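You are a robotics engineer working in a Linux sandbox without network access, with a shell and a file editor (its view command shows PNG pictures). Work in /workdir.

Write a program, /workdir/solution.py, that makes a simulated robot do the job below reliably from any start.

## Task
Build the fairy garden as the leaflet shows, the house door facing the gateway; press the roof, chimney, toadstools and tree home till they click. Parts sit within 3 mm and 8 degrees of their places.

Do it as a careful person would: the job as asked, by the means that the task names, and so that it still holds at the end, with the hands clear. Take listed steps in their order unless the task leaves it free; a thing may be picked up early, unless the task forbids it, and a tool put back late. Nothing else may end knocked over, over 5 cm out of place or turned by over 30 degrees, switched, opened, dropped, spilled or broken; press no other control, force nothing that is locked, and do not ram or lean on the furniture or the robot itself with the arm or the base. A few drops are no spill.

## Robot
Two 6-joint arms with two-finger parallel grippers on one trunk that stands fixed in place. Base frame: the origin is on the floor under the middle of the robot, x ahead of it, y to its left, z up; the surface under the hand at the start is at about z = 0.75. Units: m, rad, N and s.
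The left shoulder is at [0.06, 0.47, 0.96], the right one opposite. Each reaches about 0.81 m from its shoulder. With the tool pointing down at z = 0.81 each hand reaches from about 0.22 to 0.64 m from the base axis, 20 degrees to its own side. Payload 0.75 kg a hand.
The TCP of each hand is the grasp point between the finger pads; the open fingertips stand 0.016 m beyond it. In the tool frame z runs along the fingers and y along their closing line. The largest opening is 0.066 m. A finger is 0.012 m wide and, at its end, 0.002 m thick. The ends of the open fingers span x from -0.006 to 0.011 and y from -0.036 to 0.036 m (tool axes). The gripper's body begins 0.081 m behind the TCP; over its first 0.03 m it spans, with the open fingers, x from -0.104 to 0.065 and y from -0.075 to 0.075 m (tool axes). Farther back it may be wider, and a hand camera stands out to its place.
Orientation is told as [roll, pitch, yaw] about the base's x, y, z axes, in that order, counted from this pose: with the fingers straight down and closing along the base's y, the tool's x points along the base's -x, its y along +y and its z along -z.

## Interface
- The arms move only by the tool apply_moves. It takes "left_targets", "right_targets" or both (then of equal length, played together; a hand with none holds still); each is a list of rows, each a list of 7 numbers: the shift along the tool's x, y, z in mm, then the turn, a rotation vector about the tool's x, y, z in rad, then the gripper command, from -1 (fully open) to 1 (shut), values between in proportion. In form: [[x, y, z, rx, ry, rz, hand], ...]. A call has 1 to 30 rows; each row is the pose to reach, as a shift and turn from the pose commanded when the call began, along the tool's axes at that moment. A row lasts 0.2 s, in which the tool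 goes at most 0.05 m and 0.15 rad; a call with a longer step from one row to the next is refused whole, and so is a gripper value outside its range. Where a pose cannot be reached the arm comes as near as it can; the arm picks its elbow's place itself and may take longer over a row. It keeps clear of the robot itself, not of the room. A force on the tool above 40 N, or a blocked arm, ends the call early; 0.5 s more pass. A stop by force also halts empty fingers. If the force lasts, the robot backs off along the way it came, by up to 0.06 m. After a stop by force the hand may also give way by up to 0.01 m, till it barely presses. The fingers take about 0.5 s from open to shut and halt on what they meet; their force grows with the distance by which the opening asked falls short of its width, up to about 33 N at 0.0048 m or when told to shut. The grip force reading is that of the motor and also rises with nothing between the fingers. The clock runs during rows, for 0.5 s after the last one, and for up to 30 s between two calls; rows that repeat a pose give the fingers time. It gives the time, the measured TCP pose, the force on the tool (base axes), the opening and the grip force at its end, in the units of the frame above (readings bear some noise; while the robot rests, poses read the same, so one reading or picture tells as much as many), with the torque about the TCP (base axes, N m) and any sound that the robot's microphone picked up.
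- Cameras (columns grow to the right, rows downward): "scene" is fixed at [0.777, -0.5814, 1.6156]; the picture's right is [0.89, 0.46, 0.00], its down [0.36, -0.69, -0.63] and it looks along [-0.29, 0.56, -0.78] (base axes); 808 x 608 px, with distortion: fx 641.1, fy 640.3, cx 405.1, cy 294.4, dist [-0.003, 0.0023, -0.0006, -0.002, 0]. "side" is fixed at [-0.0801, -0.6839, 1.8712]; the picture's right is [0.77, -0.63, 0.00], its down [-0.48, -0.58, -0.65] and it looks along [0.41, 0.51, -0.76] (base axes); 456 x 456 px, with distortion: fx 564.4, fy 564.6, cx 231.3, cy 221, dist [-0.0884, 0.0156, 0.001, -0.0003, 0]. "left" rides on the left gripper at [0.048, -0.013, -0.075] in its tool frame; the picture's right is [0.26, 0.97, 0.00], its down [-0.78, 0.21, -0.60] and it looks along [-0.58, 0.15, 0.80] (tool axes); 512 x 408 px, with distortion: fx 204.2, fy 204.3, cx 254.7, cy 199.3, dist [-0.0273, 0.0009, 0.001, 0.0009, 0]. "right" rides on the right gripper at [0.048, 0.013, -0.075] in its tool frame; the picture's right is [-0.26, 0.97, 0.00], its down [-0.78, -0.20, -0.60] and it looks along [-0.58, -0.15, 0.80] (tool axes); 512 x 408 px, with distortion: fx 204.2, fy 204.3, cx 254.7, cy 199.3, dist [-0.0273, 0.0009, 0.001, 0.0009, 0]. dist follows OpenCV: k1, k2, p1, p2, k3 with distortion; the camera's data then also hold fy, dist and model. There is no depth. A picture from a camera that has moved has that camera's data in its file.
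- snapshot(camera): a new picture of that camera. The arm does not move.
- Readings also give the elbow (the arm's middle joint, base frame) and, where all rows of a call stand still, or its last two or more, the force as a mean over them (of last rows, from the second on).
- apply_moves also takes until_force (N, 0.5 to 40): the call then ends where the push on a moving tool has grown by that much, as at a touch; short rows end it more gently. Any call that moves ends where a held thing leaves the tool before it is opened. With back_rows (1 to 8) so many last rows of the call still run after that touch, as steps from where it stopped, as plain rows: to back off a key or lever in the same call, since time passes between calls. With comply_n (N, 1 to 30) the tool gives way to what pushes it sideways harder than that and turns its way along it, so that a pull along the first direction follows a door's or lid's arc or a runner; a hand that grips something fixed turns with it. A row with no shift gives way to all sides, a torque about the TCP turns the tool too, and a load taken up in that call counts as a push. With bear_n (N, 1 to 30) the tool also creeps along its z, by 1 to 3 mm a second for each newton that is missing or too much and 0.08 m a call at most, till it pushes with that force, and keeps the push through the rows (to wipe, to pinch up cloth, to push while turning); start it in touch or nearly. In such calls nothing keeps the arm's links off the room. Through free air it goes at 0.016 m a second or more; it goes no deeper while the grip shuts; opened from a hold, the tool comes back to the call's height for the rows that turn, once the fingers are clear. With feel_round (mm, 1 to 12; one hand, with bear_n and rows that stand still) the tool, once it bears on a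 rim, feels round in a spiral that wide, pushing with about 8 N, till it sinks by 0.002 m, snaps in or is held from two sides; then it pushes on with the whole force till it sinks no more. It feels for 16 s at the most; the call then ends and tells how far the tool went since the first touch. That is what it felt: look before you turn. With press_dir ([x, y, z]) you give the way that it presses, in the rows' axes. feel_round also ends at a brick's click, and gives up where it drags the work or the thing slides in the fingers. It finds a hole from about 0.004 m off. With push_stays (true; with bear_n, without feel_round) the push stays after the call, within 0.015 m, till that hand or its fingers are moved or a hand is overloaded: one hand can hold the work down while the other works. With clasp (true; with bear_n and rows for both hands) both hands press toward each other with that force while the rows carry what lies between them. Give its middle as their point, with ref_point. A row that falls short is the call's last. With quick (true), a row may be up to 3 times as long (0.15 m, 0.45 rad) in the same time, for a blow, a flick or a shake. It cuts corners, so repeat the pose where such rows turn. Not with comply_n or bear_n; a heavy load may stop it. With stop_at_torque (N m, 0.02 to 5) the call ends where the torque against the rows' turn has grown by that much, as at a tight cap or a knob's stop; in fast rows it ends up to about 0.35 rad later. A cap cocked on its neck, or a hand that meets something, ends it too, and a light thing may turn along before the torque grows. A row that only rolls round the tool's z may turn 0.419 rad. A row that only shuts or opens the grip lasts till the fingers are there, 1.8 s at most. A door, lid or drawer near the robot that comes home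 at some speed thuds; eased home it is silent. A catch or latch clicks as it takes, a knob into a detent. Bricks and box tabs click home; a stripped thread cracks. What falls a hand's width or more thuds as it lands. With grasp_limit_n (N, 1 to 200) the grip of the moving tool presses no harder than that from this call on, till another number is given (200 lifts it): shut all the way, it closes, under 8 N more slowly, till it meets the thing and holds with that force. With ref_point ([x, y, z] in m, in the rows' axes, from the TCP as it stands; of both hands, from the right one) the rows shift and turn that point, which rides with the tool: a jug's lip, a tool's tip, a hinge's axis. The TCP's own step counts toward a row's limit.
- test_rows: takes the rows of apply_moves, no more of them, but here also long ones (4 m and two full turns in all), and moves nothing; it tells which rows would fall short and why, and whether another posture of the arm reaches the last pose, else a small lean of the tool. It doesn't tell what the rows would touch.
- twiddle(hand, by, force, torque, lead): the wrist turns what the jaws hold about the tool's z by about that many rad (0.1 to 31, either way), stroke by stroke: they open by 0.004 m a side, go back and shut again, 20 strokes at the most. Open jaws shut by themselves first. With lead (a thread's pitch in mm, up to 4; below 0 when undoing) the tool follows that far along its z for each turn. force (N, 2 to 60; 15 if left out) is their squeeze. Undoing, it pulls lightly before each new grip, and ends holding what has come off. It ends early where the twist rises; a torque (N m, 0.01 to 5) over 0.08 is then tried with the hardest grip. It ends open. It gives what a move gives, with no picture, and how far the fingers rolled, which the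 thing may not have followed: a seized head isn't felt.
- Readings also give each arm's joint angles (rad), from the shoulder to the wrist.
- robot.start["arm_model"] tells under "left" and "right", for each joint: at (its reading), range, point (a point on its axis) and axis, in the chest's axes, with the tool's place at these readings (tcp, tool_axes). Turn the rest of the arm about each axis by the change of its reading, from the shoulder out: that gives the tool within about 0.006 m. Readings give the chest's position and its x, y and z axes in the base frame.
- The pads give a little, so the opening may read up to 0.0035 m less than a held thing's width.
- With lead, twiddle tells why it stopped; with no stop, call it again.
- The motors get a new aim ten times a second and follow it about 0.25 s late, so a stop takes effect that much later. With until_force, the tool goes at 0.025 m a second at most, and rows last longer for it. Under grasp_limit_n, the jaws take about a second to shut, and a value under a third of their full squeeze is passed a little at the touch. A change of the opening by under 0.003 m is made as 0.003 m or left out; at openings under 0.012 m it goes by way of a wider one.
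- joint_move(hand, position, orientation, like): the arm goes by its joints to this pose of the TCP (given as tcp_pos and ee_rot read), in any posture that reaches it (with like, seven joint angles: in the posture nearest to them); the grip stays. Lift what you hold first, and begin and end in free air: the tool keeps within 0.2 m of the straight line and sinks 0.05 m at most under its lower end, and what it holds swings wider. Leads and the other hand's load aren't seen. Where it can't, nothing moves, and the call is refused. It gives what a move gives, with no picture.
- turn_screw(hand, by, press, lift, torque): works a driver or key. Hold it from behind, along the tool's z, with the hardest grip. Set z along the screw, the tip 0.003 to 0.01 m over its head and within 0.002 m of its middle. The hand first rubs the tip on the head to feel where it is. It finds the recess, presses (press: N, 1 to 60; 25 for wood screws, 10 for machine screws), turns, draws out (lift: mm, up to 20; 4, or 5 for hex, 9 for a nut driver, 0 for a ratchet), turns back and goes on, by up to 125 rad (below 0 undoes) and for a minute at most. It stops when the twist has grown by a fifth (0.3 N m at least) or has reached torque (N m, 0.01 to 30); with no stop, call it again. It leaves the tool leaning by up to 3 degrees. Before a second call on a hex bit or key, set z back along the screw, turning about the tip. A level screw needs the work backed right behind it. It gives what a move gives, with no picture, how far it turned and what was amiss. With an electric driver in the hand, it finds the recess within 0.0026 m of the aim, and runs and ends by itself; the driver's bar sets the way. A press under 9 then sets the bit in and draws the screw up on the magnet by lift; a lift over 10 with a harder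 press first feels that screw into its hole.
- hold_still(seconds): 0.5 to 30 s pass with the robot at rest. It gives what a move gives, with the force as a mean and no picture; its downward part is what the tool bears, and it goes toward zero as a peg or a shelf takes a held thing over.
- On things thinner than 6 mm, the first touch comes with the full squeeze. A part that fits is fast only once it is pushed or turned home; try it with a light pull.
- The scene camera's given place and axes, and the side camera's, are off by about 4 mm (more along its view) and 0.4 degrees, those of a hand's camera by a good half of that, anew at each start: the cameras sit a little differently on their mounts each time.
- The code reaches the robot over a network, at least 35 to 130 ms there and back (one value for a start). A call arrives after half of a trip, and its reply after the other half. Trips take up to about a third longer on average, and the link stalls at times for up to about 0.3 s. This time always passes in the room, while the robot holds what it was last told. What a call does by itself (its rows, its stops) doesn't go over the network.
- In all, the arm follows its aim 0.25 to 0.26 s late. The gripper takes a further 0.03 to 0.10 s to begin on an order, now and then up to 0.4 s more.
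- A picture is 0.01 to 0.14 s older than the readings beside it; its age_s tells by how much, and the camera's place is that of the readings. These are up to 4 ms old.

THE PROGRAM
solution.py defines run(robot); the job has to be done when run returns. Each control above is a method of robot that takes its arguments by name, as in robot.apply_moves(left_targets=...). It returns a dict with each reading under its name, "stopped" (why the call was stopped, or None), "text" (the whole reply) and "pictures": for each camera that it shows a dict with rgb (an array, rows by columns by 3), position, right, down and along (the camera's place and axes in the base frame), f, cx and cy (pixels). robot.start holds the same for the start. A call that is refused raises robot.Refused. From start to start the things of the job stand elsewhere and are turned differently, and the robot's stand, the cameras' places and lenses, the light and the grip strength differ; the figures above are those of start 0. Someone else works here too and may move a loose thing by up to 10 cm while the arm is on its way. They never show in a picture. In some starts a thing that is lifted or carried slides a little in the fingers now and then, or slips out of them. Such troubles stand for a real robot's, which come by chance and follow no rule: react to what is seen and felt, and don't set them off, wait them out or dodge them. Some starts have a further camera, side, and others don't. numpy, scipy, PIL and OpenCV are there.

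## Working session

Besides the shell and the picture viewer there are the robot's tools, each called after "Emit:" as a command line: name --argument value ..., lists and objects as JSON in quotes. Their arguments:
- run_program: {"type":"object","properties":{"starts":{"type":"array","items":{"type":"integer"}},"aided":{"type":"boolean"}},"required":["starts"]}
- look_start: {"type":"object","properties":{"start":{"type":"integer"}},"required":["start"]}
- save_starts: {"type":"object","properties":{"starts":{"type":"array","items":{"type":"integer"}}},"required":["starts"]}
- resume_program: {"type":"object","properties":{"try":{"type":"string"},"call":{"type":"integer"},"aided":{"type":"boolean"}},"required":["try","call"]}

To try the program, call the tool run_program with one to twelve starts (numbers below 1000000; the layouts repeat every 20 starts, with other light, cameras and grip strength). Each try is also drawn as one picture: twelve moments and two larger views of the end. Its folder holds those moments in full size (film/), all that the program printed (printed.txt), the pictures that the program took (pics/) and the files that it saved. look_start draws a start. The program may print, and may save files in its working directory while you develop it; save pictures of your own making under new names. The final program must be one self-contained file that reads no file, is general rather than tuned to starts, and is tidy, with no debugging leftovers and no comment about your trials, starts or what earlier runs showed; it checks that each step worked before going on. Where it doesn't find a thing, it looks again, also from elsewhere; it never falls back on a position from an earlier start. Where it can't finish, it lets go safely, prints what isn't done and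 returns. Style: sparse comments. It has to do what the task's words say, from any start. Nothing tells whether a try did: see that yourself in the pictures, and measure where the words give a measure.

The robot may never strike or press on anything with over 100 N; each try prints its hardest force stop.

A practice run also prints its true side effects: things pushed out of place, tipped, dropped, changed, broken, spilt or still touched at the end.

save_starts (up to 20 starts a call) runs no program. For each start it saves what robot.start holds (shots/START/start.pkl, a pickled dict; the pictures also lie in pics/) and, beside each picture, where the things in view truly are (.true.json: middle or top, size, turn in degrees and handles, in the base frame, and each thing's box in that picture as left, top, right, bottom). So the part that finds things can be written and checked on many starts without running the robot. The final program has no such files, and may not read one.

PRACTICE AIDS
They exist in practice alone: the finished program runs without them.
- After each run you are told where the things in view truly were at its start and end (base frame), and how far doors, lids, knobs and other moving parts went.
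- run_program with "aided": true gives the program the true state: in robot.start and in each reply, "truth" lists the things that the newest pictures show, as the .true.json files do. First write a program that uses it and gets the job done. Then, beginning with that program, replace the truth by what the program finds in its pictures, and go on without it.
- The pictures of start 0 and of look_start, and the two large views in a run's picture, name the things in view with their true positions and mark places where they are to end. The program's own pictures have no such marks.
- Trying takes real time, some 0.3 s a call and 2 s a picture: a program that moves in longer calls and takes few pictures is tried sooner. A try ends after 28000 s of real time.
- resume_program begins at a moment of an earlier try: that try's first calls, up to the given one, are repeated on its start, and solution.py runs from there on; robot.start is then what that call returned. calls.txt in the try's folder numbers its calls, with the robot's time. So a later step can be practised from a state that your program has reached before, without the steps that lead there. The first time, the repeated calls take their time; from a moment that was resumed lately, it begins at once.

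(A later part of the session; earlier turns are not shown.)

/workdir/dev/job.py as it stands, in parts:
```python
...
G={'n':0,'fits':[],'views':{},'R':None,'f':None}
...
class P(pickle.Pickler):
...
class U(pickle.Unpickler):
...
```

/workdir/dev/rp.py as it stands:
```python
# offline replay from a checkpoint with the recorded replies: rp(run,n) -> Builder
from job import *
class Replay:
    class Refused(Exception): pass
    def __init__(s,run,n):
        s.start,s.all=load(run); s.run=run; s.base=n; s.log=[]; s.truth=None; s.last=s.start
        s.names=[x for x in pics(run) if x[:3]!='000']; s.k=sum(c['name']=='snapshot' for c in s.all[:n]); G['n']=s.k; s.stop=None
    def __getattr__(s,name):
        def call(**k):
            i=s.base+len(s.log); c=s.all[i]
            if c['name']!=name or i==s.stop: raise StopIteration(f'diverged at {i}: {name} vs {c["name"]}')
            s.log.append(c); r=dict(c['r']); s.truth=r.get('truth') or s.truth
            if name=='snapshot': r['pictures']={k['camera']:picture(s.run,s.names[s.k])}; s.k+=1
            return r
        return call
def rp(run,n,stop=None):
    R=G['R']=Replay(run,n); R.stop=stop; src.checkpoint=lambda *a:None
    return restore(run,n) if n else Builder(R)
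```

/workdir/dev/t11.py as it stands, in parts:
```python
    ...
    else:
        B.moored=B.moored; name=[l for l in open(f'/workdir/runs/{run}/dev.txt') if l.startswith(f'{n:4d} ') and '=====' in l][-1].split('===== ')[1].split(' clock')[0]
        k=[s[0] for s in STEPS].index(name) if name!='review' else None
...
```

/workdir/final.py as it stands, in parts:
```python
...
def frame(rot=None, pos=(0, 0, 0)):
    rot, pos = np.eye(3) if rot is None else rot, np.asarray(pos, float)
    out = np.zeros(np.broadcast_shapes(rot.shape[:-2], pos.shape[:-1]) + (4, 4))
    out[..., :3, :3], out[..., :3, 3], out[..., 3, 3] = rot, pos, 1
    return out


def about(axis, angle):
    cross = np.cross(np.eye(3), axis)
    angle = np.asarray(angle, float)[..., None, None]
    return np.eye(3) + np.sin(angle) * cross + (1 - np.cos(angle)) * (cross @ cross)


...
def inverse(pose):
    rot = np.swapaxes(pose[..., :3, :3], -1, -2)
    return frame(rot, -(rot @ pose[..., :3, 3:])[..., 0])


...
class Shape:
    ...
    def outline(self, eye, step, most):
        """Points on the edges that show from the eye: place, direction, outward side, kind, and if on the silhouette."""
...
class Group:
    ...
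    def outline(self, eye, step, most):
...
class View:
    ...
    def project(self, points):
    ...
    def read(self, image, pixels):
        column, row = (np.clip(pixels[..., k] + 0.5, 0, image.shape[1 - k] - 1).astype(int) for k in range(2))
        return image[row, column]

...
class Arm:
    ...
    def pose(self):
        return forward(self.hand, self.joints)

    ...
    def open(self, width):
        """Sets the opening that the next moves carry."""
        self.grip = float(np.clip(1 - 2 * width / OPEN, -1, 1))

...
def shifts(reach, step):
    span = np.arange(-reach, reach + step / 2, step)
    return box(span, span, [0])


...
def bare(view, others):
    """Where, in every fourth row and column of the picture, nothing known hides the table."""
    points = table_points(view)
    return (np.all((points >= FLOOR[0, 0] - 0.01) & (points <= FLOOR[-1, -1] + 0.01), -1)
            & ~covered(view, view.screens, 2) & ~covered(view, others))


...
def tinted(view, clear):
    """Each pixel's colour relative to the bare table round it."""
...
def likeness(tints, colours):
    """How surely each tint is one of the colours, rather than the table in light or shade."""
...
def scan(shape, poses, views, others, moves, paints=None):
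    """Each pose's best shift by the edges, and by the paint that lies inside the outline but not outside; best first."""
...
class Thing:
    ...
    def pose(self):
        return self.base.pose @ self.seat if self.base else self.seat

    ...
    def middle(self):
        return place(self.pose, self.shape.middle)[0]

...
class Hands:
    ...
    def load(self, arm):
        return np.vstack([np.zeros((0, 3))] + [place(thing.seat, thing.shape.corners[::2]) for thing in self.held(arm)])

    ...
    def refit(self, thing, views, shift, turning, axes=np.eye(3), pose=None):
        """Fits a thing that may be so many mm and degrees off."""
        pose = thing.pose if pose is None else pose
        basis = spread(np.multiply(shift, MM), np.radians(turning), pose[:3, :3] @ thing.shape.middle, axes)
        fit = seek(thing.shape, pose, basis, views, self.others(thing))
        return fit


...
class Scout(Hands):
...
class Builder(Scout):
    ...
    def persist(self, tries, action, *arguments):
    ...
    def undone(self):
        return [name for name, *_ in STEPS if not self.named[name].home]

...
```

```bash
cd /workdir; rm -f runs/028_*/state_*.pkl runs/031_*/state_*.pkl runs/032_*/state_*.pkl; df -h /workdir | tail -1; cat src/g_find.py
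```

```text
/dev/vda        252G   52G   31G  63% /


# ---------------------------------------------------------------- finding things

CELL = 0.0025
FLOOR = box(np.arange(0.2, 0.86, CELL), np.arange(-0.62, 0.6, CELL), [TABLE]).reshape(264, -1, 3)
CHROMA = np.array([[1 / 3, 1 / 3, 1 / 3], [1, -1, 0], [0, -1, 1]], np.float32)


def shifts(reach, step):
    span = np.arange(-reach, reach + step / 2, step)
    return box(span, span, [0])


def yawed(spot, rest, step, full=2 * np.pi):
    return frame(about(Z, np.arange(0, full - 1e-6, step)), spot) @ rest


def table_points(view):
    """The points at the table's height that every fourth row and column of the picture show."""
    size = view.image[2::4, 2::4].shape[:2]
    return view.ground(np.argwhere(np.ones(size))[:, ::-1] * 4 + 1.5, TABLE).reshape(*size, 3)


def covered(view, screens, margin=0):
    points = table_points(view)
    hidden = screened(view.eye, points.reshape(-1, 3), screens).reshape(points.shape[:2])
    return cv2.dilate(np.uint8(hidden), np.ones((2 * margin + 1,) * 2)) > 0


def bare(view, others):
    """Where, in every fourth row and column of the picture, nothing known hides the table."""
    points = table_points(view)
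    return (np.all((points >= FLOOR[0, 0] - 0.01) & (points <= FLOOR[-1, -1] + 0.01), -1)
            & ~covered(view, view.screens, 2) & ~covered(view, others))


def without_print(view, others):
    """A view that is blind to the leaflet, whose pictures and margins look like parts."""
    for screen in (screen for screen in others if screen[0] is LEAFLET):
        view = copy(view)
        view.blind = cv2.resize(np.float32(covered(view, [screen], 2)), view.image.shape[1::-1]) > 0.5
    return view


def tinted(view, clear):
    """Each pixel's colour relative to the bare table round it."""
    logs = np.log(cv2.GaussianBlur(view.image, (0, 0), 0.7) + 6) @ CHROMA.T
    coarse = logs[2::4, 2::4]
    table = np.median(coarse[clear], 0) if clear.any() else coarse.mean((0, 1))
    for sigma in (20, 12, 7):
        weight = (clear * np.exp(-0.5 * norm((coarse - table) / (0.04 * sigma, 0.07, 0.1)) ** 2))[..., None]
        sums = cv2.GaussianBlur(np.dstack([coarse * weight, weight]).astype(np.float32), (0, 0), sigma)
        table = (sums[..., :3] + 0.01 * table) / (sums[..., 3:] + 0.01)
    return logs - cv2.resize(table.astype(np.float32), logs.shape[1::-1])


def likeness(tints, colours):
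    """How surely each tint is one of the colours, rather than the table in light or shade."""
    def near(colour, scatter):
        return np.exp(-0.5 * np.sum(((tints - np.float32(colour)) / np.float32(scatter)) ** 2, -1))

    own = sum(near(colour, np.array([0.4, 0.07, 0.09]) + 0.2 * norm(np.array(colour[1:]))) for colour in colours)
    return own / (own + 0.15 + 12 * near((0, 0, 0), (0.1, 0.03, 0.04)) + 3 * near((-0.4, 0.03, -0.05), (0.3, 0.05, 0.07)))


def disc(radius):
    kernel = cv2.getStructuringElement(cv2.MORPH_ELLIPSE, (2 * round(radius / CELL) + 1,) * 2)
    return kernel / kernel.sum()


def peaks(score, count, apart):
    score, found = score.copy(), []
    while len(found) < count and score.max() > 0.06:
        found.append(np.unravel_index(score.argmax(), score.shape))
        score[norm(FLOOR - FLOOR[found[-1]]) < apart] = 0
    return found


def sharpness(view, points):
    """About how many pixels a millimetre of the table spans there."""
    sight = view.eye - points
    return sight[..., 2] / norm(sight) ** 2 * view.focal[0] * MM


def unglared(view, pixels):
    return np.interp(view.read(cv2.blur(view.image[..., 1], (15, 15)), pixels), (225, 252), (1, 0.45))


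def scan(shape, poses, views, others, moves, paints=None):
    """Each pose's best shift by the edges, and by the paint that lies inside the outline but not outside; best first."""
    found = []
    for pose in poses:
        score = np.zeros(len(moves))
        for k, view in enumerate(views):
            pixels, normals, flow, _, outer = view.outline(shape, pose, others, 130)
            pixels = pixels + np.moveaxis(flow[..., :3] @ moves.T, 2, 0)
            score += view.match(pixels, normals) / len(views)
            for depth in (-3.5, -1.5, 1.5, 3.5) if paints else ():
                seen = view.read(paints[k], pixels[:, outer] + depth * normals[outer])
                score -= np.sign(depth) * seen.sum(1) / max(outer.sum(), 15) / (4 * len(views))
        found.append((score.max(), shifted(pose, moves[score.argmax()])))
    return sorted(found, key=lambda option: -option[0])


class Survey:
    """Some views, and a chart of the colours on the table, and on the supports that stand on it, put together from them."""

    def __init__(self, views, others=(), height=0.01, supports=()):
        self.views = [without_print(view, others) for view in views]
        self.tints, self.floor, total, weights = {}, FLOOR, 0, 1e-4
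        if supports:
            tops = Room([place(pose, shape.solids[0]) for shape, pose in supports]).sunk(FLOOR)
            self.floor = FLOOR + tops[..., :1] * MM * Z
        for view in self.views:
            clear = bare(view, others)
            self.tints[view] = tinted(view, clear & bare(view, supports) if supports else clear)
            pixels = view.project(self.floor + height * Z)
            clear = view.read(cv2.resize(np.float32(clear), view.image.shape[1::-1]) > 0.5, pixels)
            weight = (sharpness(view, FLOOR) * unglared(view, pixels)) ** 4 * view.inside(pixels) * clear
            total, weights = total + view.read(self.tints[view], pixels) * weight[..., None], weights + weight
        self.chart = (total / weights[..., None]).astype(np.float32)
        self.strange = np.zeros(weights.shape, np.float32)
        for pose in (pose for shape, pose in supports if shape is SAUCER):
            self.strange[(norm(FLOOR - pose[:3, 3]) < 0.114) & (weights > 0.01) & (likeness(self.chart, [GRASS]) < 0.3)] = 0.5

    def best(self, spot, radius, others, count=1):
        """The views that show the spot best."""
        points = spot + lathe((radius, 0.005), (radius / 2, 0.02), sides=8)

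        def worth(view):
            pixels = view.project(points)
            shown = (view.inside(pixels) & ~screened(view.eye, points, view.screens)) * (1 - 0.5 * screened(view.eye, points, others))
            return shown.mean() ** 3 * sharpness(view, spot) * unglared(view, pixels).mean()

        return sorted(self.views, key=worth, reverse=True)[:count]

    def evidence(self, colours, others):
        """Where the colours show, or anything else than grass on the lawn."""
        evidence = np.maximum(likeness(self.chart, colours), self.strange)
        for shape, pose in others:
            hull = cv2.convexHull(np.int32((place(pose, shape.corners) - FLOOR[0, 0])[:, 1::-1] / CELL + 0.5).copy())
            cv2.fillConvexPoly(evidence, hull, 0)
            cv2.polylines(evidence, [hull], True, 0, 2)
        return evidence

    def rectangles(self, colours, size, others, count, askew=np.pi / 2):
        """Poses of the rectangles of this size that the colours fill best."""
        evidence, yaws, scores = np.minimum(self.evidence(colours, others), 0.3), np.arange(-askew, askew, 0.05), []
        cells = shifts(CELL * 98, CELL).reshape(197, 197, 3)
        for rot in about(Z, yaws):
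            beyond = (np.abs(cells @ rot)[..., :2] - np.array(size) / 2).max(-1)
            inner, ring = beyond < 0, np.abs(beyond - 0.022) < 0.01
            scores.append(cv2.filter2D(evidence, -1, inner / inner.sum() - ring / ring.sum()))
        return [frame(about(Z, yaws[np.argmax(scores, 0)[cell]]), FLOOR[cell]) for cell in peaks(np.max(scores, 0), count, 0.05)]

    def clutter(self, others):
        """Boxes round the large things that aren't part of the kit."""
        mask = np.uint8(self.evidence([WOOD, GLOSSY_WOOD, BROWN, GREY, PINK], others) > 0.5)
        for operation, radius in ((cv2.MORPH_CLOSE, 0.012), (cv2.MORPH_OPEN, 0.042), (cv2.MORPH_DILATE, 0.006)):
            mask = cv2.morphologyEx(mask, operation, np.uint8(disc(radius) > 0))
        outlines = (cv2.boxPoints(cv2.minAreaRect(contour))[:, ::-1] * CELL + FLOOR[0, 0, :2]
                    for contour in cv2.findContours(mask, cv2.RETR_EXTERNAL, cv2.CHAIN_APPROX_NONE)[0])
        return [Shape([np.vstack([level(outline / MM, 0), level(outline / MM, 110)])]) for outline in outlines]

    def rate(self, kind, pose, view, others, reach):
        """The pose fitted to one view, and how well it explains it; what is hidden there counts for little."""
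        shape, paints = kind.shape, [likeness(self.tints[view], kind.colours)]
        basis = spread((0.002, 0.002, 0.001), (0.02, 0.02, 0.1 if kind.period(pose) else 0), shape.middle @ pose[:3, :3].T)
        fit = track(shape, scan(shape, [pose], [view], others, shifts(reach, 0.002), paints)[0][1], basis, [view], others)
        score = scan(shape, [fit.pose], [view], others, shifts(0.001, 0.001), paints)[0][0]
        shown = min(1, fit.count / max(1, len(shape.outline(place(inverse(pose), view.eye)[0], 2 / view.focal[0], shape.detail)[0])))
        return fit.pose, shown * (score + fit.score) + (1 - shown) * 0.5

    def blobs(self, kind, others, count):
        """Spots where the kind's colours stand out, and how much of them there is round about."""
        thick, reach = np.sort(np.ptp(kind.shape.corners, axis=0))[1] / 2, kind.shape.radius + 0.008
        evidence = self.evidence(kind.colours, others)
        inner, near, far = (cv2.filter2D(evidence, -1, disc(radius)) for radius in (thick, reach, reach + 0.012))
        share = (reach / (reach + 0.012)) ** 2
        around = (far - share * near) / (1 - share)
        score = (inner - 1.5 * around) * (FLOOR[..., 1] > -0.52)
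        return [(self.floor[cell], around[cell]) for cell in peaks(score, count, max(0.025, 1.2 * thick))]

    def find(self, kind, others, count=5, askew=False, also=()):
        """For a few spots, the best pose there of a part of this kind, at rest or else askew, with its rating; best first."""
        shape, found = kind.shape, []
        step, moves = min(0.26, 0.006 / shape.radius), shifts(min(shape.radius * 0.7, 0.03), 0.002)
        for spot, around in self.blobs(kind, others, count) + [(self.floor[norm(FLOOR - spot) == norm(FLOOR - spot).min()][0], 0)
                                                               for spot in also]:
            views, options = self.best(spot, shape.radius, others, 2 + askew), []
            paints = [likeness(self.tints[views[0]], kind.colours)]
            first, *scans = (scan(shape, yawed(spot, rest, step, kind.period(rest) or step), views[:1], others, moves, paints)
                             for rest in kind.rests + (kind.postures if askew else []))
            for _, pose in first[:3] + sorted((each[0] for each in scans), key=lambda option: -option[0])[:6]:
                if askew:
                    pose = seek(shape, pose, spread(4 * MM, 0.13, pose[:3, :3] @ shape.middle), views, others).pose
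                rated = [self.rate(kind, pose, view, others, 0.008 * (view is not views[0] or askew)) for view in views]
                pose = pose if askew else rated[0][0]
                sunk = max((other.depth(place(inverse(at) @ pose, shape.corners)).max() for other, at in others), default=0)
                upset = abs(pose[2, 2] - kind.rests[0][2, 2]) > 0.5 and not askew
                rating = np.average([rating for _, rating in rated], weights=(2, 1, 1)[:len(rated)])
                options.append((rating - np.clip(sunk / MM - 5, 0, 10) / 10 - 0.2 * upset - max(around - 0.05, 0), pose))
            found.append(max(options, key=lambda option: option[0]))
        return sorted(found, key=lambda option: -option[0])


def find_saucer(views, garden):
    """Fits the garden to the round patch of green: the fit, and the view in which it was made."""
    survey = Survey(views, height=LAWN * MM)
    for cell in peaks(cv2.filter2D(likeness(survey.chart, [GRASS]), -1, disc(0.12)) * (FLOOR[..., 0] < 0.72), 1, 0):
        view, = survey.best(FLOOR[cell], 0.1, ())
        found = scan(garden, yawed(FLOOR[cell], np.eye(4), 0.07), [view], (), shifts(0.03, 0.003))
        basis = spread((0.004, 0.004, 0.006), (0.04, 0.04, 0.03), LAWN * MM * Z)
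        return max((seek(garden, pose, basis, [view]) for _, pose in found[:5]), key=lambda fit: fit.score), view
    return None, None


def find_rack(survey, shape, others):
    fits = []
    for pose in survey.rectangles([WOOD, GLOSSY_WOOD, BROWN], (0.23, 0.17), others, 4):
        views = survey.best(pose[:3, 3], 0.1, others, 2)
        poses = pose @ frame(about(Z, np.add.outer((0, np.pi), np.arange(-0.06, 0.07, 0.03)).ravel()))
        pose = scan(shape, poses, views, others, shifts(0.014, 0.002))[0][1]
        fits.append(seek(shape, pose, spread((0.002, 0.002, 0.001), (0, 0, 0.02)), views, others))
    return max(fits, key=lambda fit: fit.score, default=None)


def find_leaflet(survey, others):
    """Fits the leaflet to the strip of paper along its foot."""
    fits = []
    for pose in survey.rectangles([GREY, CREAM], (0.02, 0.42), others, 4, 0.6):
        views = survey.best(pose[:3, 3] + 0.1 * (X + Z), 0.12, others, 3)
        poses = pose @ frame(about(Z, np.arange(-0.04, 0.05, 0.02)), -0.015 * X)
        pose = scan(LEAFLET, poses, views, others, shifts(0.03, 0.003) * (0.4, 1, 1))[0][1]
        fits.append(seek(LEAFLET, pose, spread((0.002, 0.003, 0), (0, 0, 0.01)), views, others))
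    return max(fits, key=lambda fit: fit.score, default=None)
```

```bash
cd /workdir; cat src/d_kit.py; grep -c regain runs/03[4578]_*/dev.txt | awk -F: '{s+=$2} END {print s}'
```

```text
# ---------------------------------------------------------------- the gripper (mm, tool axes)

TIP, PAD, OPEN = 15 * MM, 2.5 * MM, 66 * MM
# sections of a finger, with y counted from its pad
FINGER_CUTS = [((-3, 8.5), (0.3, 2), 15), ((-9.5, 13), (1.8, 14.5), -10), ((-21, 26), (3.6, 26), -48), ((-22, 26), (4, 29), -72)]
BODY_BOXES = [((-30, 28), (-75, 75), (-102, -72)), ((28, 63), (-24, 24), (-100, -72)), ((-116, -60), (-25, 25), (-137, -93)),
              ((-60, -30), (-20, 20), (-135, -108)), ((-32, 32), (-32, 32), (-215, -100))]
FINGER = Shape([np.vstack([box(xs, ys, [z]) for xs, ys, z in FINGER_CUTS])], plain=False, extra=[np.zeros((0, 17))])
BODY = Shape([box(*sides) for sides in BODY_BOXES])
PLATE = Shape([box((-200, 180), (-650, 650), (750, 830))]), np.eye(4)


def gripper_points():
    """Points over the gripper, the body's with some slack, and which way each moves as the fingers open."""
    finger = np.vstack([slab(*FINGER_CUTS[k:k + 2], step) for k, step in enumerate((7, 14, 22))])
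    roomy = [np.add(sides, (-3, 3)) for sides in BODY_BOXES]
    body = np.vstack([slab((xs, ys, zs[0]), (xs, ys, zs[1]), 22) for xs, ys, zs in roomy])
    sides = np.repeat([0.5, -0.5, 0], [len(finger), len(finger), len(body)])
    return np.vstack([finger, finger * (1, -1, 1), body]) * MM, np.outer(sides, Y)


SKIN, SKIN_SIDE = gripper_points()


def skin(opening):
    return SKIN + SKIN_SIDE * np.asarray(opening)[..., None, None]


# ---------------------------------------------------------------- the kit (mm; the saucer's frame is on the table)

LAWN, CHAMFER = 30, 1.5
PEG_HOLES = {"tall stalk": (42, 70), "short stalk": (82, 32), "tree": (-86, 12)}
SOCKETS = {"house": polygon(32.6, 32, (-25, 58)), "round stone": polygon(12.6, 20, (-25, 2)),
           "square stone": polygon(16.45, 4, (-22, -34), np.pi / 4), "flower pot": polygon(11.75, 20, (45, -27)),
           "three-sided stone": polygon(17.7, 3, (0, -66), np.pi / 2)}
FENCE_PLACES = [frame(about(Z, a + np.pi / 2), about(Z, a) @ X * 101 * MM) for a in np.radians([-48, -13, -138])]
GATE_PLACE = frame(pos=(2 * MM, -97 * MM, 0))


def hole_marks(centre, radius, top):
    return np.vstack([marks(polygon(radius, 12, centre), top - CHAMFER, DARK, -1, 1),
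                      marks(polygon(radius + CHAMFER, 12, centre), top, DARK, 1, -1)])


def saucer_shape():
    posts = [place(pose, np.outer((-half, half), X * MM))[:, :2] / MM
             for pose, half in [*product(FENCE_PLACES, [18]), (GATE_PLACE, 25)]]
    rim = [box((120, 126), (-17, 17), [35]) @ rot for rot in about(Z, np.arange(24) * np.pi / 12)]
    return Shape([lathe((104, 0), (126, 24), (126, LAWN - 2))], plain=False, solids=[lathe((125, LAWN)), *rim], extra=[
        *(hole_marks(centre, 3.8, LAWN) for centre in PEG_HOLES.values()),
        *(hole_marks(centre, 2.85, LAWN) for centre in np.vstack(posts)),
        *(marks(outline, LAWN - CHAMFER, DARK, -1, -0.3) for outline in SOCKETS.values()),
        marks(polygon(120, 96), LAWN, GREEN, -1, 0), marks(polygon(119.6, 96), 34.4, GREEN, 1, 0)])


def house_wall(degrees, z):
    """Points on the house's wall, counted round from the door, and the wall's normals."""
    out = about(Z, np.radians(degrees)) @ -Y
    return out * np.interp(z, (14.7, 52), (27.8, 19.8))[:, None] + np.outer(z, Z), out + 0.2 * Z


def house_shape():
    door = np.array([(-19, 15), (19, 15), (19, 37), (16, 40), (8, 41), (-8, 41), (-16, 40), (-19, 37)])
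    windows = [polygon(1, 10) * (13.5, 5.5) + (side * 62.5, 34) for side in (-1, 1)]
    return Shape([lathe((32, 0), (32, 11.5), (31, 14.6), sides=32), lathe((27.8, 14.6), (19.8, 52), (18.8, 54), sides=32)],
                 [marks(polygon(3.55, 14), 54, DARK), painted(*house_wall(*door.T))[1:],
                  *(painted(*house_wall(*window.T)) for window in windows)])


def peg(radius, length, centre=(0, 0)):
    return lathe((radius - 0.9, 0), (radius, 1.3), (radius, length), sides=12, centre=centre)


def stalk_shape(top):
    return Shape([peg(3.4, 8.5), lathe((7.4, 8.5), (7.4, top)), lathe((2.4, top), (2.4, top + 4.5), (1.6, top + 5.7), sides=12)])


def fence_shape():
    pickets = [np.vstack([box((x - 3.9, x + 3.9), (-2.25, 2.25), (7.5, 32.5)), box([x], (-2.25, 2.25), [36.3])])
               for x in (-20.4, -6.8, 6.8, 20.4)]
    return Shape([*pickets, *(box((-24.8, 24.8), (-2.9, 2.9), zs) for zs in ((7.5, 12), (25.5, 27.5))),
                  peg(2.4, 7.5, (-18, 0)), peg(2.4, 7.5, (18, 0))])


def gateway_shape():
    return Shape([box((-33.7, 33.7), (-3.9, 3.9), (58.8, 72)), peg(2.4, 8.3, (-25, 0)), peg(2.4, 8.3, (25, 0)),
                  *(box((x - 3.9, x + 3.9), (-3.5, 3.5), (8.3, 58.8)) for x in (-25, 25))])


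def pinch(height, width, bites, yaw=0.0, side=0.0, tilts=range(-180, 180, 5)):
    """Grasps that close level across an upright part: tool pose, width, bite."""
    centre = frame(about(Z, np.radians(yaw)), np.array([0, side, height]) * MM)
    return [(centre @ pointing(np.zeros(3), 0, np.radians(tilt)) @ frame(pos=(-PAD, 0, bite * MM - TIP)), width * MM, bite)
            for tilt, bite in product(tilts, bites)]


def edgewise(height, width):
    """Grasps across a flat part that get behind its middle plane, if only with a corner of the fingers."""
    return [(tool, width, bite) for tool, width, bite in pinch(height, width, (-2.5, 0, 2), 90)
            if bite * abs(tool[1, 2]) + 5.75 * abs(tool[2, 2]) > 1.2]


def outstretched(height, width):
    """Grasps by the very tips, for a part at the end of the arm's reach."""
    return [(tool, width, bite - 20) for tool, width, bite in pinch(height, width, (-4, -1), tilts=(-55, -50, -45, 45, 50, 55))]


def lengthwise(length, bite):
    return [(frame(about(X, side * np.pi / 2), Z * length * MM / 2) @ tool, width, bite - 20)
            for side in (-1, 1) for tool, width, _ in pinch(0, length, [bite], tilts=[0])]


def round_about(height, width, bite):
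    """Grasps from all sides of a ball."""
    return [(frame(about(X, np.radians(slope)), Z * height * MM) @ tool, width * MM, bite - 20)
            for slope in (-50, -35, 0, 35, 50) for tool, _, _ in pinch(0, width, [bite], tilts=range(0, 360, 15))]


def tipped(tilt, spin=0):
    return about(X, np.radians(tilt)) @ about(Z, np.radians(spin))


def resting(shape, rot):
    return frame(rot, -np.r_[(rot @ shape.middle)[:2], (shape.corners @ rot[2]).min()])


# colours as seen beside the table: log brightness, log red to green, log blue to green
GREY, BLUE, ROSE, CREAM, WHITE = (0.01, -0.1, 0.18), (-0.01, -0.3, 0.36), (0.1, 0.14, 0.21), (0.2, -0.06, 0.06), (0.03, -0.14, 0.24)
RED, ORANGE, BRICK, BROWN, WOOD = (-0.5, 0.73, 0.08), (-0.15, 0.2, -0.33), (-0.35, 0.39, -0.42), (-0.7, 0.25, -0.15), (-0.15, 0.17, -0.3)
GLOSSY_WOOD, BEIGE, GRASS = (0, 0.11, -0.16), (-0.2, 0.02, -0.18), (-0.4, -0.4, -0.39)
PINK, TEAL, YELLOW, LEAF = (-0.3, 0.4, 0.5), (-0.9, -0.6, 0.3), (-0.3, 0.1, -0.8), (-0.9, -0.25, -0.3)


class Kind:
    """A sort of part. Its grasps repeat turns times round its axis; if even, those turns leave it the same."""

    def __init__(self, shape, colours, rests, grasps=(), turns=24, even=True):
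        self.shape, self.colours, self.even = shape, np.array(colours), even
        self.rests = [resting(shape, tipped(*np.atleast_1d(rest))) for rest in rests]
        self.turns = frame(about(Z, np.arange(turns) * 2 * np.pi / turns))
        self.round, self.offered = even and turns > 4, grasps
        self.upright = rests[0] == 0
        self.steady = self.upright and np.ptp(shape.corners[shape.corners[:, 2] == 0, 0]) > 0.015

    def period(self, pose):
        """The turn about the vertical after which the part looks the same; 0 if it always does."""
        if abs(pose[2, 2]) < 0.99 or not self.even:
            return 2 * np.pi
        return 0 if self.round else 2 * np.pi / len(self.turns)

    @cached_property
    def postures(self):
        """Ways in which the part may lie when it leans on something."""
        spins = [0] if self.round else np.arange(0, 360 / len(self.turns) if self.even else 180, 45)
        return [resting(self.shape, tipped(tilt, spin)) for tilt, spin in product(range(0, 181, 18), spins)]

    @cached_property
    def grasps(self):
        """Tool poses (turn, variant), widths, and costs; none that would press another spot of the part."""
        def fits(tool, width, _):
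            points = place(tool, skin(width + 4 * MM))
            return np.all(self.shape.depth(points[norm(points - self.shape.middle) < self.shape.radius]) < 0)

        tools, widths, bites = map(np.array, zip(*(grasp for grasp in self.offered if fits(*grasp))))
        return self.turns[:, None] @ tools, widths, 0.08 * (bites.max() - bites)


def stone(outline, colour, spin, grasps, turns):
    shape = Shape([np.vstack([level(outline, 0), level(outline, 16), level(outline * 0.92, 17)])])
    return Kind(shape, [colour], [0, (90, spin)], grasps, turns)


def rack_shape(*standing):
    holes = [marks(polygon(radius, 12, (x, -45)), 20, DARK) for x, radius in ((-95, 2.9), (-45, 3.8), (5, 3.8), (75, 3.8))]
    return Shape([box((-115, 115), (-85, 85), (0, 20)), *(piece / MM for piece in standing)], holes)


SAUCER = saucer_shape()
ROUND_STONE = stone(polygon(12, 24), GREY, 0, pinch(13, 24, (2, 4)) + outstretched(10, 24), 24)
SQUARE_STONE = stone(polygon(15.5, 4, phase=np.pi / 4), BLUE, 0, pinch(13, 22, (2, 4)) + outstretched(11, 22), 4)
THREE_STONE = stone(polygon(16.4, 3, phase=np.pi / 2), ROSE, 0,
                    pinch(13, 24.6, (2, 4), 0, 4.1) + pinch(13, 24.6, (2, 4), 180, 4.1), 3)
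HOUSE = Kind(house_shape(), [CREAM, WHITE, TEAL, BEIGE], [0], pinch(40, 46, (6,)), 36, even=False)
ROOF = Kind(Shape([peg(3.4, 7), lathe((28.7, 7), (29, 15.6), (8, 36.7), sides=28)], [marks(polygon(3, 12), 36.7, DARK)]),
            [RED], [0, 15], pinch(11.5, 58, (4, 6)))
CHIMNEY = Kind(Shape([peg(2.4, 7.8), lathe((5.9, 7.8), (5.9, 21.7)), lathe((7.4, 21.7), (7.4, 26.7))]),
               [BRICK], [84, 180], pinch(24, 14.8, (3, 5)) + lengthwise(26.7, 4))
TALL_STALK, SHORT_STALK = (
    Kind(stalk_shape(top), [CREAM], [90], pinch(top - 8, 14.8, (3, 5)) + pinch(top * 0.6, 14.8, (3, 5)) + lengthwise(top + 5.7, 4.5))
    for top in (48.8, 30.8))
STALKS = TALL_STALK, SHORT_STALK
RED_CAP = Kind(Shape([lathe((19.8, 0), (20, 7), (17, 13.2), (10.7, 17.6), (3, 20), sides=24)]),
               [RED], [0, 180], pinch(4, 40, (2, 3)) + outstretched(4, 40))
ORANGE_CAP = Kind(Shape([lathe((14.8, 0), (14.8, 6.8), (12.3, 11), (8.1, 14.8), (2.3, 16.2))]),
                  [ORANGE], [0, 180], pinch(4, 29.6, (2, 3)) + outstretched(4, 29.6))
POT = Kind(Shape([lathe((9.2, 0), (14.5, 20.8)), lathe((16, 20.8), (15.6, 27.2))]),
           [TEAL, YELLOW, LEAF], [0, 72], pinch(24, 32, (5, 8)) + outstretched(22, 32))
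TREE = Kind(Shape([peg(3.4, 8.5), lathe((6.4, 8.5), (5.7, 57)),
                   lathe(*((18.8 * np.sin(a), 73.2 - 18.2 * np.cos(a)) for a in np.linspace(0.3, np.pi - 0.3, 7)), sides=14)]),
            [PINK, BROWN], [80, 94], [grasp for height in (24, 32, 40) for grasp in pinch(height, 12, (4, 6))]
            + round_about(73.2, 37.6, 3))
FENCE = Kind(fence_shape(), [WHITE], [90], pinch(27, 5.6, (5, 8)) + edgewise(22, 48.6), 2)
GATEWAY = Kind(gateway_shape(), [BROWN], [90, -90],
               pinch(65, 7.8, (5, 8)) + edgewise(36, 57.8), 2, even=False)
BLOCK = Kind(Shape([box((-20, 20), (-20, 20), (0, 16))], [marks(polygon(3.8, 12), 16, DARK)]), [WOOD], [0], turns=4)
# under the roof, the block's corners reach as far out as the roof's rim
PEDESTAL = Shape([box((-20, 20), (-20, 20), (0, 16))], solids=[box((-24.5, 24.5), (-24.5, 24.5), [24])])
LEAFLET = Shape([np.vstack([box((0, 135), (-210, 210), [0]), box([135], (-210, 210), [265])])],
                solids=[box((x, 200), (-215, 215), [2 * x + 40]) for x in range(-5, 135, 15)])
# where the fences and the gateway stand in the rack
RACKED = {name: frame(about(Z, -np.pi / 2), np.array([x, 40, 12]) * MM)
          for name, x in (("fence 1", -85), ("fence 2", -40), ("fence 3", 5), ("gateway", 50))}
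RACK = rack_shape()


def seat(x, y, z, yaw=0.0):
    return frame(about(Z, yaw), np.array([x, y, z]) * MM)


def socket(name, yaw=0.0):
    return seat(*SOCKETS[name].mean(0), LAWN - 9, yaw)


# the leaflet's steps: name, kind, what it sits on, its place there, how deep it goes in (mm), whether it clicks
STEPS = [("round stone", ROUND_STONE, "saucer", socket("round stone"), 9, False),
         ("square stone", SQUARE_STONE, "saucer", socket("square stone"), 9, False),
         ("three-sided stone", THREE_STONE, "saucer", socket("three-sided stone"), 9, False),
         ("house", HOUSE, "saucer", socket("house", np.radians(2.5)), 9, False),
         ("roof", ROOF, "house", seat(0, 0, 47), 7, True),
         ("chimney", CHIMNEY, "roof", seat(0, 0, 29), 7.8, True),
         ("tall stalk", TALL_STALK, "saucer", seat(*PEG_HOLES["tall stalk"], LAWN - 8.5), 8.5, True),
         ("short stalk", SHORT_STALK, "saucer", seat(*PEG_HOLES["short stalk"], LAWN - 8.5), 8.5, True),
         ("red cap", RED_CAP, "tall stalk", seat(0, 0, 48.8), 5.7, True),
         ("orange cap", ORANGE_CAP, "short stalk", seat(0, 0, 30.8), 5.7, True),
         ("flower pot", POT, "saucer", socket("flower pot"), 9, False),
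         ("tree", TREE, "saucer", seat(*PEG_HOLES["tree"], LAWN - 8.5), 8.5, True),
         *((f"fence {k + 1}", FENCE, "saucer", spot @ seat(0, 0, LAWN - 7.5), 7.5, False) for k, spot in enumerate(FENCE_PLACES)),
         ("gateway", GATEWAY, "saucer", GATE_PLACE @ seat(0, 0, LAWN - 8.3), 8.3, False)]
145
```

```bash
cd /workdir; cat > dev/regs.py <<'E'
import glob,re,sys
for f in sorted(glob.glob('/workdir/runs/03[4578]_*/dev.txt')):
    cur=None; cp=0
    L=open(f).read().split('\n')
    for i,l in enumerate(L):
        if '=====' in l: cur=l.split('===== ')[1].split(' clock')[0]; cp=int(l.split()[0])
        if 'regain' in l:
            v=[float(x) for x in l.split('regain')[1].split('[')[0].split()]; g=[float(x) for x in l.split('[')[1].split(']')[0].split()]
            ch=max(v)>v[0]+0.05
            nxt=[x for x in L[i+1:i+4] if 'in hand' in x or 'MISHAP' in x]
            print(f.split('/')[3],cp,l.split()[0],l.split()[1],cur,f'{v[0]:.2f} {max(v):.2f}','CHG' if ch else '-',f'{g[4]/17.45:.0f}deg {g[0]:.0f},{g[2]:.0f}' if ch else '', '|', (nxt[0].split('in hand')[1].split()[0] if nxt and 'in hand' in nxt[0] else ''))
E
python dev/regs.py > /tmp/regs.txt; awk '{print $5}' /tmp/regs.txt | sort | uniq -c; grep -E "tree" /tmp/regs.txt; echo; grep -v tree /tmp/regs.txt | grep CHG
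```

```text
      4 chimney
     17 fence
      3 flower
      6 gateway
     11 house
      1 orange
     26 roof
      2 round
     13 square
      1 tall
     21 three-sided
     40 tree
034_start112 978 1025 p207 tree 0.91 0.95 -  | 0.75
034_start112 978 1031 p209 tree 0.94 0.95 -  | 0.78
034_start113 747 793 p154 tree 0.88 0.97 CHG -1deg -3,1 | 0.79
034_start113 747 800 p156 tree 0.88 0.92 -  | 0.78
034_start114 786 810 p165 tree 1.05 1.05 -  | 0.73
034_start114 786 816 p167 tree 1.01 1.02 -  | 0.75
034_start117 958 979 p192 tree 0.83 0.86 -  | 0.80
034_start117 958 987 p194 tree 0.84 0.86 -  | 0.83
034_start119 787 834 p168 tree 0.77 0.79 -  | 0.73
034_start119 787 841 p170 tree 0.83 0.83 -  | 0.66
034_start119 787 854 p172 tree 0.79 0.84 -  | 0.72
034_start119 787 867 p174 tree 0.82 0.82 -  | 0.65
034_start120 790 842 p180 tree 0.85 0.85 -  | 0.71
034_start120 790 848 p182 tree 0.82 0.84 -  | 0.73
037_start148 605 653 p132 tree 0.75 0.90 CHG 59deg 11,2 | 0.67
037_start150 691 737 p158 tree 0.87 1.32 CHG 28deg 4,-7 | 0.84
037_start151 657 729 p144 tree 1.01 1.01 -  | 0.75
037_start151 657 736 p146 tree 0.91 0.92 -  | 0.72
038_start157 738 759 p149 tree 0.96 0.96 -  | 0.80
038_start157 738 766 p151 tree 0.83 0.87 -  | 0.79
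038_start159 733 783 p154 tree 0.71 0.83 CHG 43deg 8,1 | 0.65
038_start159 733 794 p156 tree 0.66 0.74 CHG 30deg 17,2 | 0.77
038_start159 733 805 p158 tree 0.69 0.84 CHG -26deg -18,7 | 0.56
038_start159 733 816 p160 tree 0.70 0.83 CHG 5deg 4,-5 | 0.66
038_start159 733 823 p162 tree 0.79 0.89 CHG -13deg -6,-2 | 0.70
038_start159 733 829 p164 tree 0.81 0.96 CHG -9deg -4,3 | 0.49
038_start159 1006 1030 p205 tree 0.92 0.92 -  | 0.76
038_start159 1006 1036 p207 tree 0.98 0.98 -  | 0.77
038_start160 809 830 p169 tree 0.70 0.74 -  | 0.64
038_start160 809 837 p171 tree 0.80 0.80 -  | 0.71
038_start161 658 681 p145 tree 0.80 0.88 CHG 2deg -1,-3 | 0.68
038_start161 658 689 p147 tree 0.94 0.96 -  | 0.67
038_start162 841 863 p174 tree 0.82 0.83 -  | 0.69
038_start162 841 869 p176 tree 0.81 0.84 -  | 0.69
038_start163 591 616 p136 tree 0.80 0.80 -  | 0.80
038_start163 591 622 p138 tree 0.80 0.80 -  | 0.78
038_start165 689 710 p154 tree 0.90 0.98 CHG -1deg 2,-4 | 0.63
038_start165 689 717 p156 tree 1.00 1.01 -  | 0.65
038_start168 710 758 p150 tree 0.92 0.92 -  | 0.70
038_start168 710 765 p152 tree 0.95 0.97 -  | 0.71

034_start110 488 519 p111 tall stalk 0.47 1.00 CHG 40deg 28,9 | 0.76
034_start112 383 403 p87 roof 0.78 0.86 CHG -9deg -3,0 | 0.56
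034_start112 383 543 p117 roof 0.81 0.89 CHG 29deg 6,-3 | 0.65
034_start112 383 555 p119 roof 0.35 0.47 CHG 8deg 9,-13 | 0.62
034_start112 383 562 p121 roof 0.46 0.64 CHG 13deg 2,-14 | 0.58
034_start112 1215 1242 p256 gateway 0.98 1.39 CHG 0deg -1,11 | 0.85
034_start113 382 404 p84 roof 1.22 1.28 CHG 8deg 0,2 | 0.81
034_start114 940 998 p206 gateway 0.39 1.82 CHG 41deg 13,24 | 
035_start128 192 214 p50 roof 0.94 1.43 CHG 13deg 3,-1 | 0.87
035_start129 295 426 p100 fence 2 1.09 1.42 CHG 2deg -4,8 | 0.81
037_start155 242 301 p68 house 0.93 1.11 CHG -1deg 2,-6 | 0.80
037_start155 312 367 p82 roof 0.78 0.85 CHG -19deg -2,2 | 0.61
038_start162 253 276 p67 house 0.33 0.98 CHG 1deg -13,4 | 0.77
038_start163 635 655 p144 fence 1 0.75 1.03 CHG 1deg -0,8 | 0.72
038_start163 708 729 p160 fence 3 0.74 1.14 CHG 3deg 1,10 | 0.75
038_start164 740 764 p148 flower pot 0.93 1.32 CHG -9deg 3,2 | 0.80
038_start165 151 173 p45 square stone 1.23 1.30 CHG 3deg -0,6 | 0.86
038_start165 151 179 p47 square stone 1.12 1.20 CHG 61deg 9,-16 | 0.75
```

```bash
cd /workdir/dev; mkdir -p /tmp/reg; cat > t13.py <<'E'
# replay and dump every regain call
from rp import *
import os
def dump(run,n,last):
    B=rp(run,n,last+1); B.queue=list(B.arms.values())
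    old=Scout.regain
    def regain(s,part,views):
        R=G['R']; k=R.base+len(R.log); ov=s.overview; s.overview=[]
        for v in views: v.__dict__.pop('ridges',None)
        P(open(f'/tmp/reg/{run}_{k}.pkl','wb')).dump((s,part,views)); s.overview=ov
        return old(s,part,views)
    Scout.regain=regain
    try:
        name=[l for l in open(f'/workdir/runs/{run}/dev.txt') if l.startswith(f'{n:4d} ') and '=====' in l][-1].split('===== ')[1].split(' clock')[0]
        k=[s[0] for s in STEPS].index(name)
        for name,_,base,seat,depth,_ in STEPS[k:]:
            if name in B.undone() and base not in B.undone(): B.persist(4,B.install,B.named[name],B.named[base],seat,depth*MM)
    except (StopIteration,Exception) as e: print(run,n,repr(e)[:100],file=sys.stderr)
    finally: Scout.regain=old
jobs={}
for l in open('/tmp/regs.txt'):
    w=l.split(); 
    if w[4]=='tree' or 'CHG' in l or w[4] in('roof',): jobs[w[0],int(w[1])]=int(w[2])
G['f']=open(os.devnull,'w')
for i,((run,n),last) in enumerate(jobs.items()):
    if i%2==int(sys.argv[1]): dump(run,n,last)
E
export OMP_NUM_THREADS=1; (timeout 560 python t13.py 0 2>/tmp/a0.txt & timeout 560 python t13.py 1 2>/tmp/a1.txt; wait); ls /tmp/reg | wc -l; cat /tmp/a0.txt /tmp/a1.txt | cut -c1-120
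```

```text
55
034_start110 488 StopIteration('diverged at 520: apply_moves vs apply_moves')
034_start112 978 StopIteration('diverged at 1032: apply_moves vs apply_moves')
034_start113 382 StopIteration('diverged at 437: apply_moves vs apply_moves')
034_start114 786 StopIteration('diverged at 817: apply_moves vs apply_moves')
034_start117 958 StopIteration('diverged at 988: apply_moves vs apply_moves')
034_start120 790 StopIteration('diverged at 815: snapshot vs apply_moves')
035_start129 295 StopIteration('diverged at 313: snapshot vs apply_moves')
037_start150 691 StopIteration('diverged at 738: apply_moves vs apply_moves')
037_start155 242 StopIteration('diverged at 302: apply_moves vs apply_moves')
038_start157 738 StopIteration('diverged at 767: apply_moves vs apply_moves')
038_start159 1006 StopIteration('diverged at 1037: apply_moves vs apply_moves')
038_start161 658 StopIteration('diverged at 690: apply_moves vs apply_moves')
038_start162 841 StopIteration('diverged at 870: apply_moves vs apply_moves')
038_start163 635 StopIteration('diverged at 656: apply_moves vs apply_moves')
038_start164 740 StopIteration('diverged at 765: apply_moves vs apply_moves')
038_start165 689 StopIteration('diverged at 718: apply_moves vs apply_moves')
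034_start112 383 StopIteration('diverged at 407: apply_moves vs snapshot')
034_start112 1215 StopIteration('diverged at 1243: apply_moves vs apply_moves')
034_start113 747 StopIteration('diverged at 801: apply_moves vs apply_moves')
034_start114 940 StopIteration('diverged at 958: snapshot vs apply_moves')
034_start119 787 StopIteration('diverged at 868: apply_moves vs apply_moves')
035_start128 192 StopIteration('diverged at 215: apply_moves vs apply_moves')
037_start148 605 StopIteration('diverged at 654: apply_moves vs apply_moves')
037_start151 657 StopIteration('diverged at 737: apply_moves vs apply_moves')
037_start155 312 StopIteration('diverged at 368: apply_moves vs apply_moves')
038_start159 733 StopIteration('diverged at 830: apply_moves vs apply_moves')
038_start160 809 StopIteration('diverged at 838: apply_moves vs apply_moves')
038_start162 253 StopIteration('diverged at 277: apply_moves vs apply_moves')
038_start163 591 StopIteration('diverged at 623: apply_moves vs apply_moves')
038_start163 708 StopIteration('diverged at 730: apply_moves vs apply_moves')
038_start165 151 StopIteration('diverged at 180: apply_moves vs apply_moves')
038_start168 710 StopIteration('diverged at 766: apply_moves vs apply_moves')
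```

```bash
cd /workdir/dev; cat > t14.py <<'E'
from job import *
import glob
G['f']=open('/dev/null','w')
def case(f):
    return U(open(f,'rb')).load()
def cands(self,part,views):
    arm, others = part.base, self.others(part)
    pad, axes = arm.pose @ frame(pos=(PAD, 0, TIP - 4 * MM)), arm.pose[:3, :3]
    poses = pad @ frame(about(Y, np.radians(np.arange(-60, 61, 4)))) @ inverse(pad) @ part.pose
    paints = [likeness(tinted(view, bare(view, self.others())), part.kind.colours) for view in views]
    found = scan(part.shape, poses, views, others, shifts(0.01, 0.00125)[:, (0, 2, 1)] @ axes.T, paints)
    fits = [self.refit(part, views, (1, 0.7, 1), (1, 2, 1), axes, pose) for pose in [part.pose] + [pose for _, pose in found[:4]]]
    return fits,paints,others,axes
if __name__=='__main__':
    rows=[]
    for f in sys.argv[1:]:
        B,part,views=case(f'/tmp/reg/{f}.pkl'); fits,paints,others,axes=cands(B,part,views); print(f,part.name)
        tiles=[]
        for fit in fits:
            e=scan(part.shape,[fit.pose],views,others,shifts(MM,MM))[0][0]; ep=scan(part.shape,[fit.pose],views,others,shifts(MM,MM),paints)[0][0]
            g=gap(part.pose, fit.pose) @ np.kron(np.eye(2), axes)
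            print(f'   score {fit.score:.2f} n {fit.count} edge {e:.2f} paint {ep-e:.2f} total {fit.score+ep:.2f}  turn {np.degrees(g[4]):.0f} shift {g[0]/MM:.0f},{g[2]/MM:.0f}',[len(v.outline(part.shape,fit.pose,others,130)[0]) for v in views])
        best=int(np.argmax([fit.score+scan(part.shape,[fit.pose],views,others,shifts(MM,MM),paints)[0][0] for fit in fits]))
        for v,p in zip(views,paints):
            c=v.project(part.middle[None])[0].astype(int); x0,y0=np.clip(c[0]-110,0,512-220),np.clip(c[1]-110,0,408-220)
            for base in (v.image,np.dstack([p*255]*3)):
                im=cv2.resize(np.uint8(np.clip(base,0,255))[y0:y0+220,x0:x0+220],None,fx=1.8,fy=1.8)
                for k,col in ((0,(0,255,0)),(best,(255,0,0))):
                    for q in v.outline(part.shape,fits[k].pose,others,130)[0]: cv2.circle(im,tuple(np.int32((q-(x0,y0))*1.8)),1,col,-1)
                tiles.append(im)
        while len(tiles)<4: tiles.append(0*tiles[0])
        rows.append(np.hstack(tiles))
    cv2.imwrite('/workdir/v/a.png',np.vstack(rows)[...,::-1])
E
export OMP_NUM_THREADS=1; python t14.py 038_start159_783 037_start148_653 037_start150_737 038_start160_830
```

```text
038_start159_783 tree
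   score 0.44 n 254 edge 0.20 paint 0.06 total 0.71  turn 2 shift 3,1 [80, 88]
   score 0.50 n 249 edge 0.21 paint 0.10 total 0.81  turn -2 shift -5,5 [82, 90]
   score 0.51 n 256 edge 0.20 paint 0.10 total 0.81  turn -2 shift -5,5 [79, 91]
   score 0.53 n 79 edge 0.24 paint 0.06 total 0.83  turn 43 shift 8,1 [31, 21]
   score 0.51 n 78 edge 0.21 paint 0.02 total 0.74  turn 51 shift 12,1 [25, 22]
037_start148_653 tree
   score 0.48 n 250 edge 0.16 paint 0.12 total 0.75  turn 1 shift -1,2 [72, 94]
   score 0.51 n 250 edge 0.18 paint 0.11 total 0.80  turn -2 shift -8,5 [77, 92]
   score 0.52 n 239 edge 0.18 paint 0.11 total 0.81  turn -3 shift -3,2 [67, 95]
   score 0.58 n 91 edge 0.29 paint 0.03 total 0.90  turn 59 shift 11,2 [29, 35]
   score 0.50 n 262 edge 0.16 paint 0.14 total 0.80  turn 3 shift -1,6 [79, 98]
037_start150_737 tree
   score 0.62 n 155 edge 0.22 paint 0.02 total 0.87  turn 3 shift 2,-1 [49, 56]
   score 0.80 n 162 edge 0.40 paint 0.11 total 1.31  turn 27 shift 4,-7 [45, 72]
   score 0.80 n 160 edge 0.38 paint 0.10 total 1.28  turn 28 shift 4,-7 [46, 73]
   score 0.79 n 161 edge 0.40 paint 0.11 total 1.31  turn 27 shift 4,-7 [44, 72]
   score 0.81 n 161 edge 0.41 paint 0.10 total 1.32  turn 28 shift 4,-7 [45, 71]
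038_start160_830 tree
   score 0.40 n 256 edge 0.17 paint 0.13 total 0.70  turn 3 shift 2,1 [74, 94]
   score 0.43 n 245 edge 0.19 paint 0.12 total 0.74  turn 2 shift -1,3 [71, 92]
   score 0.43 n 248 edge 0.18 paint 0.11 total 0.71  turn 2 shift -1,3 [70, 93]
   score 0.40 n 237 edge 0.19 paint 0.12 total 0.72  turn -13 shift -13,-13 [76, 80]
   score 0.42 n 249 edge 0.19 paint 0.12 total 0.73  turn 3 shift 0,3 [71, 96]
```

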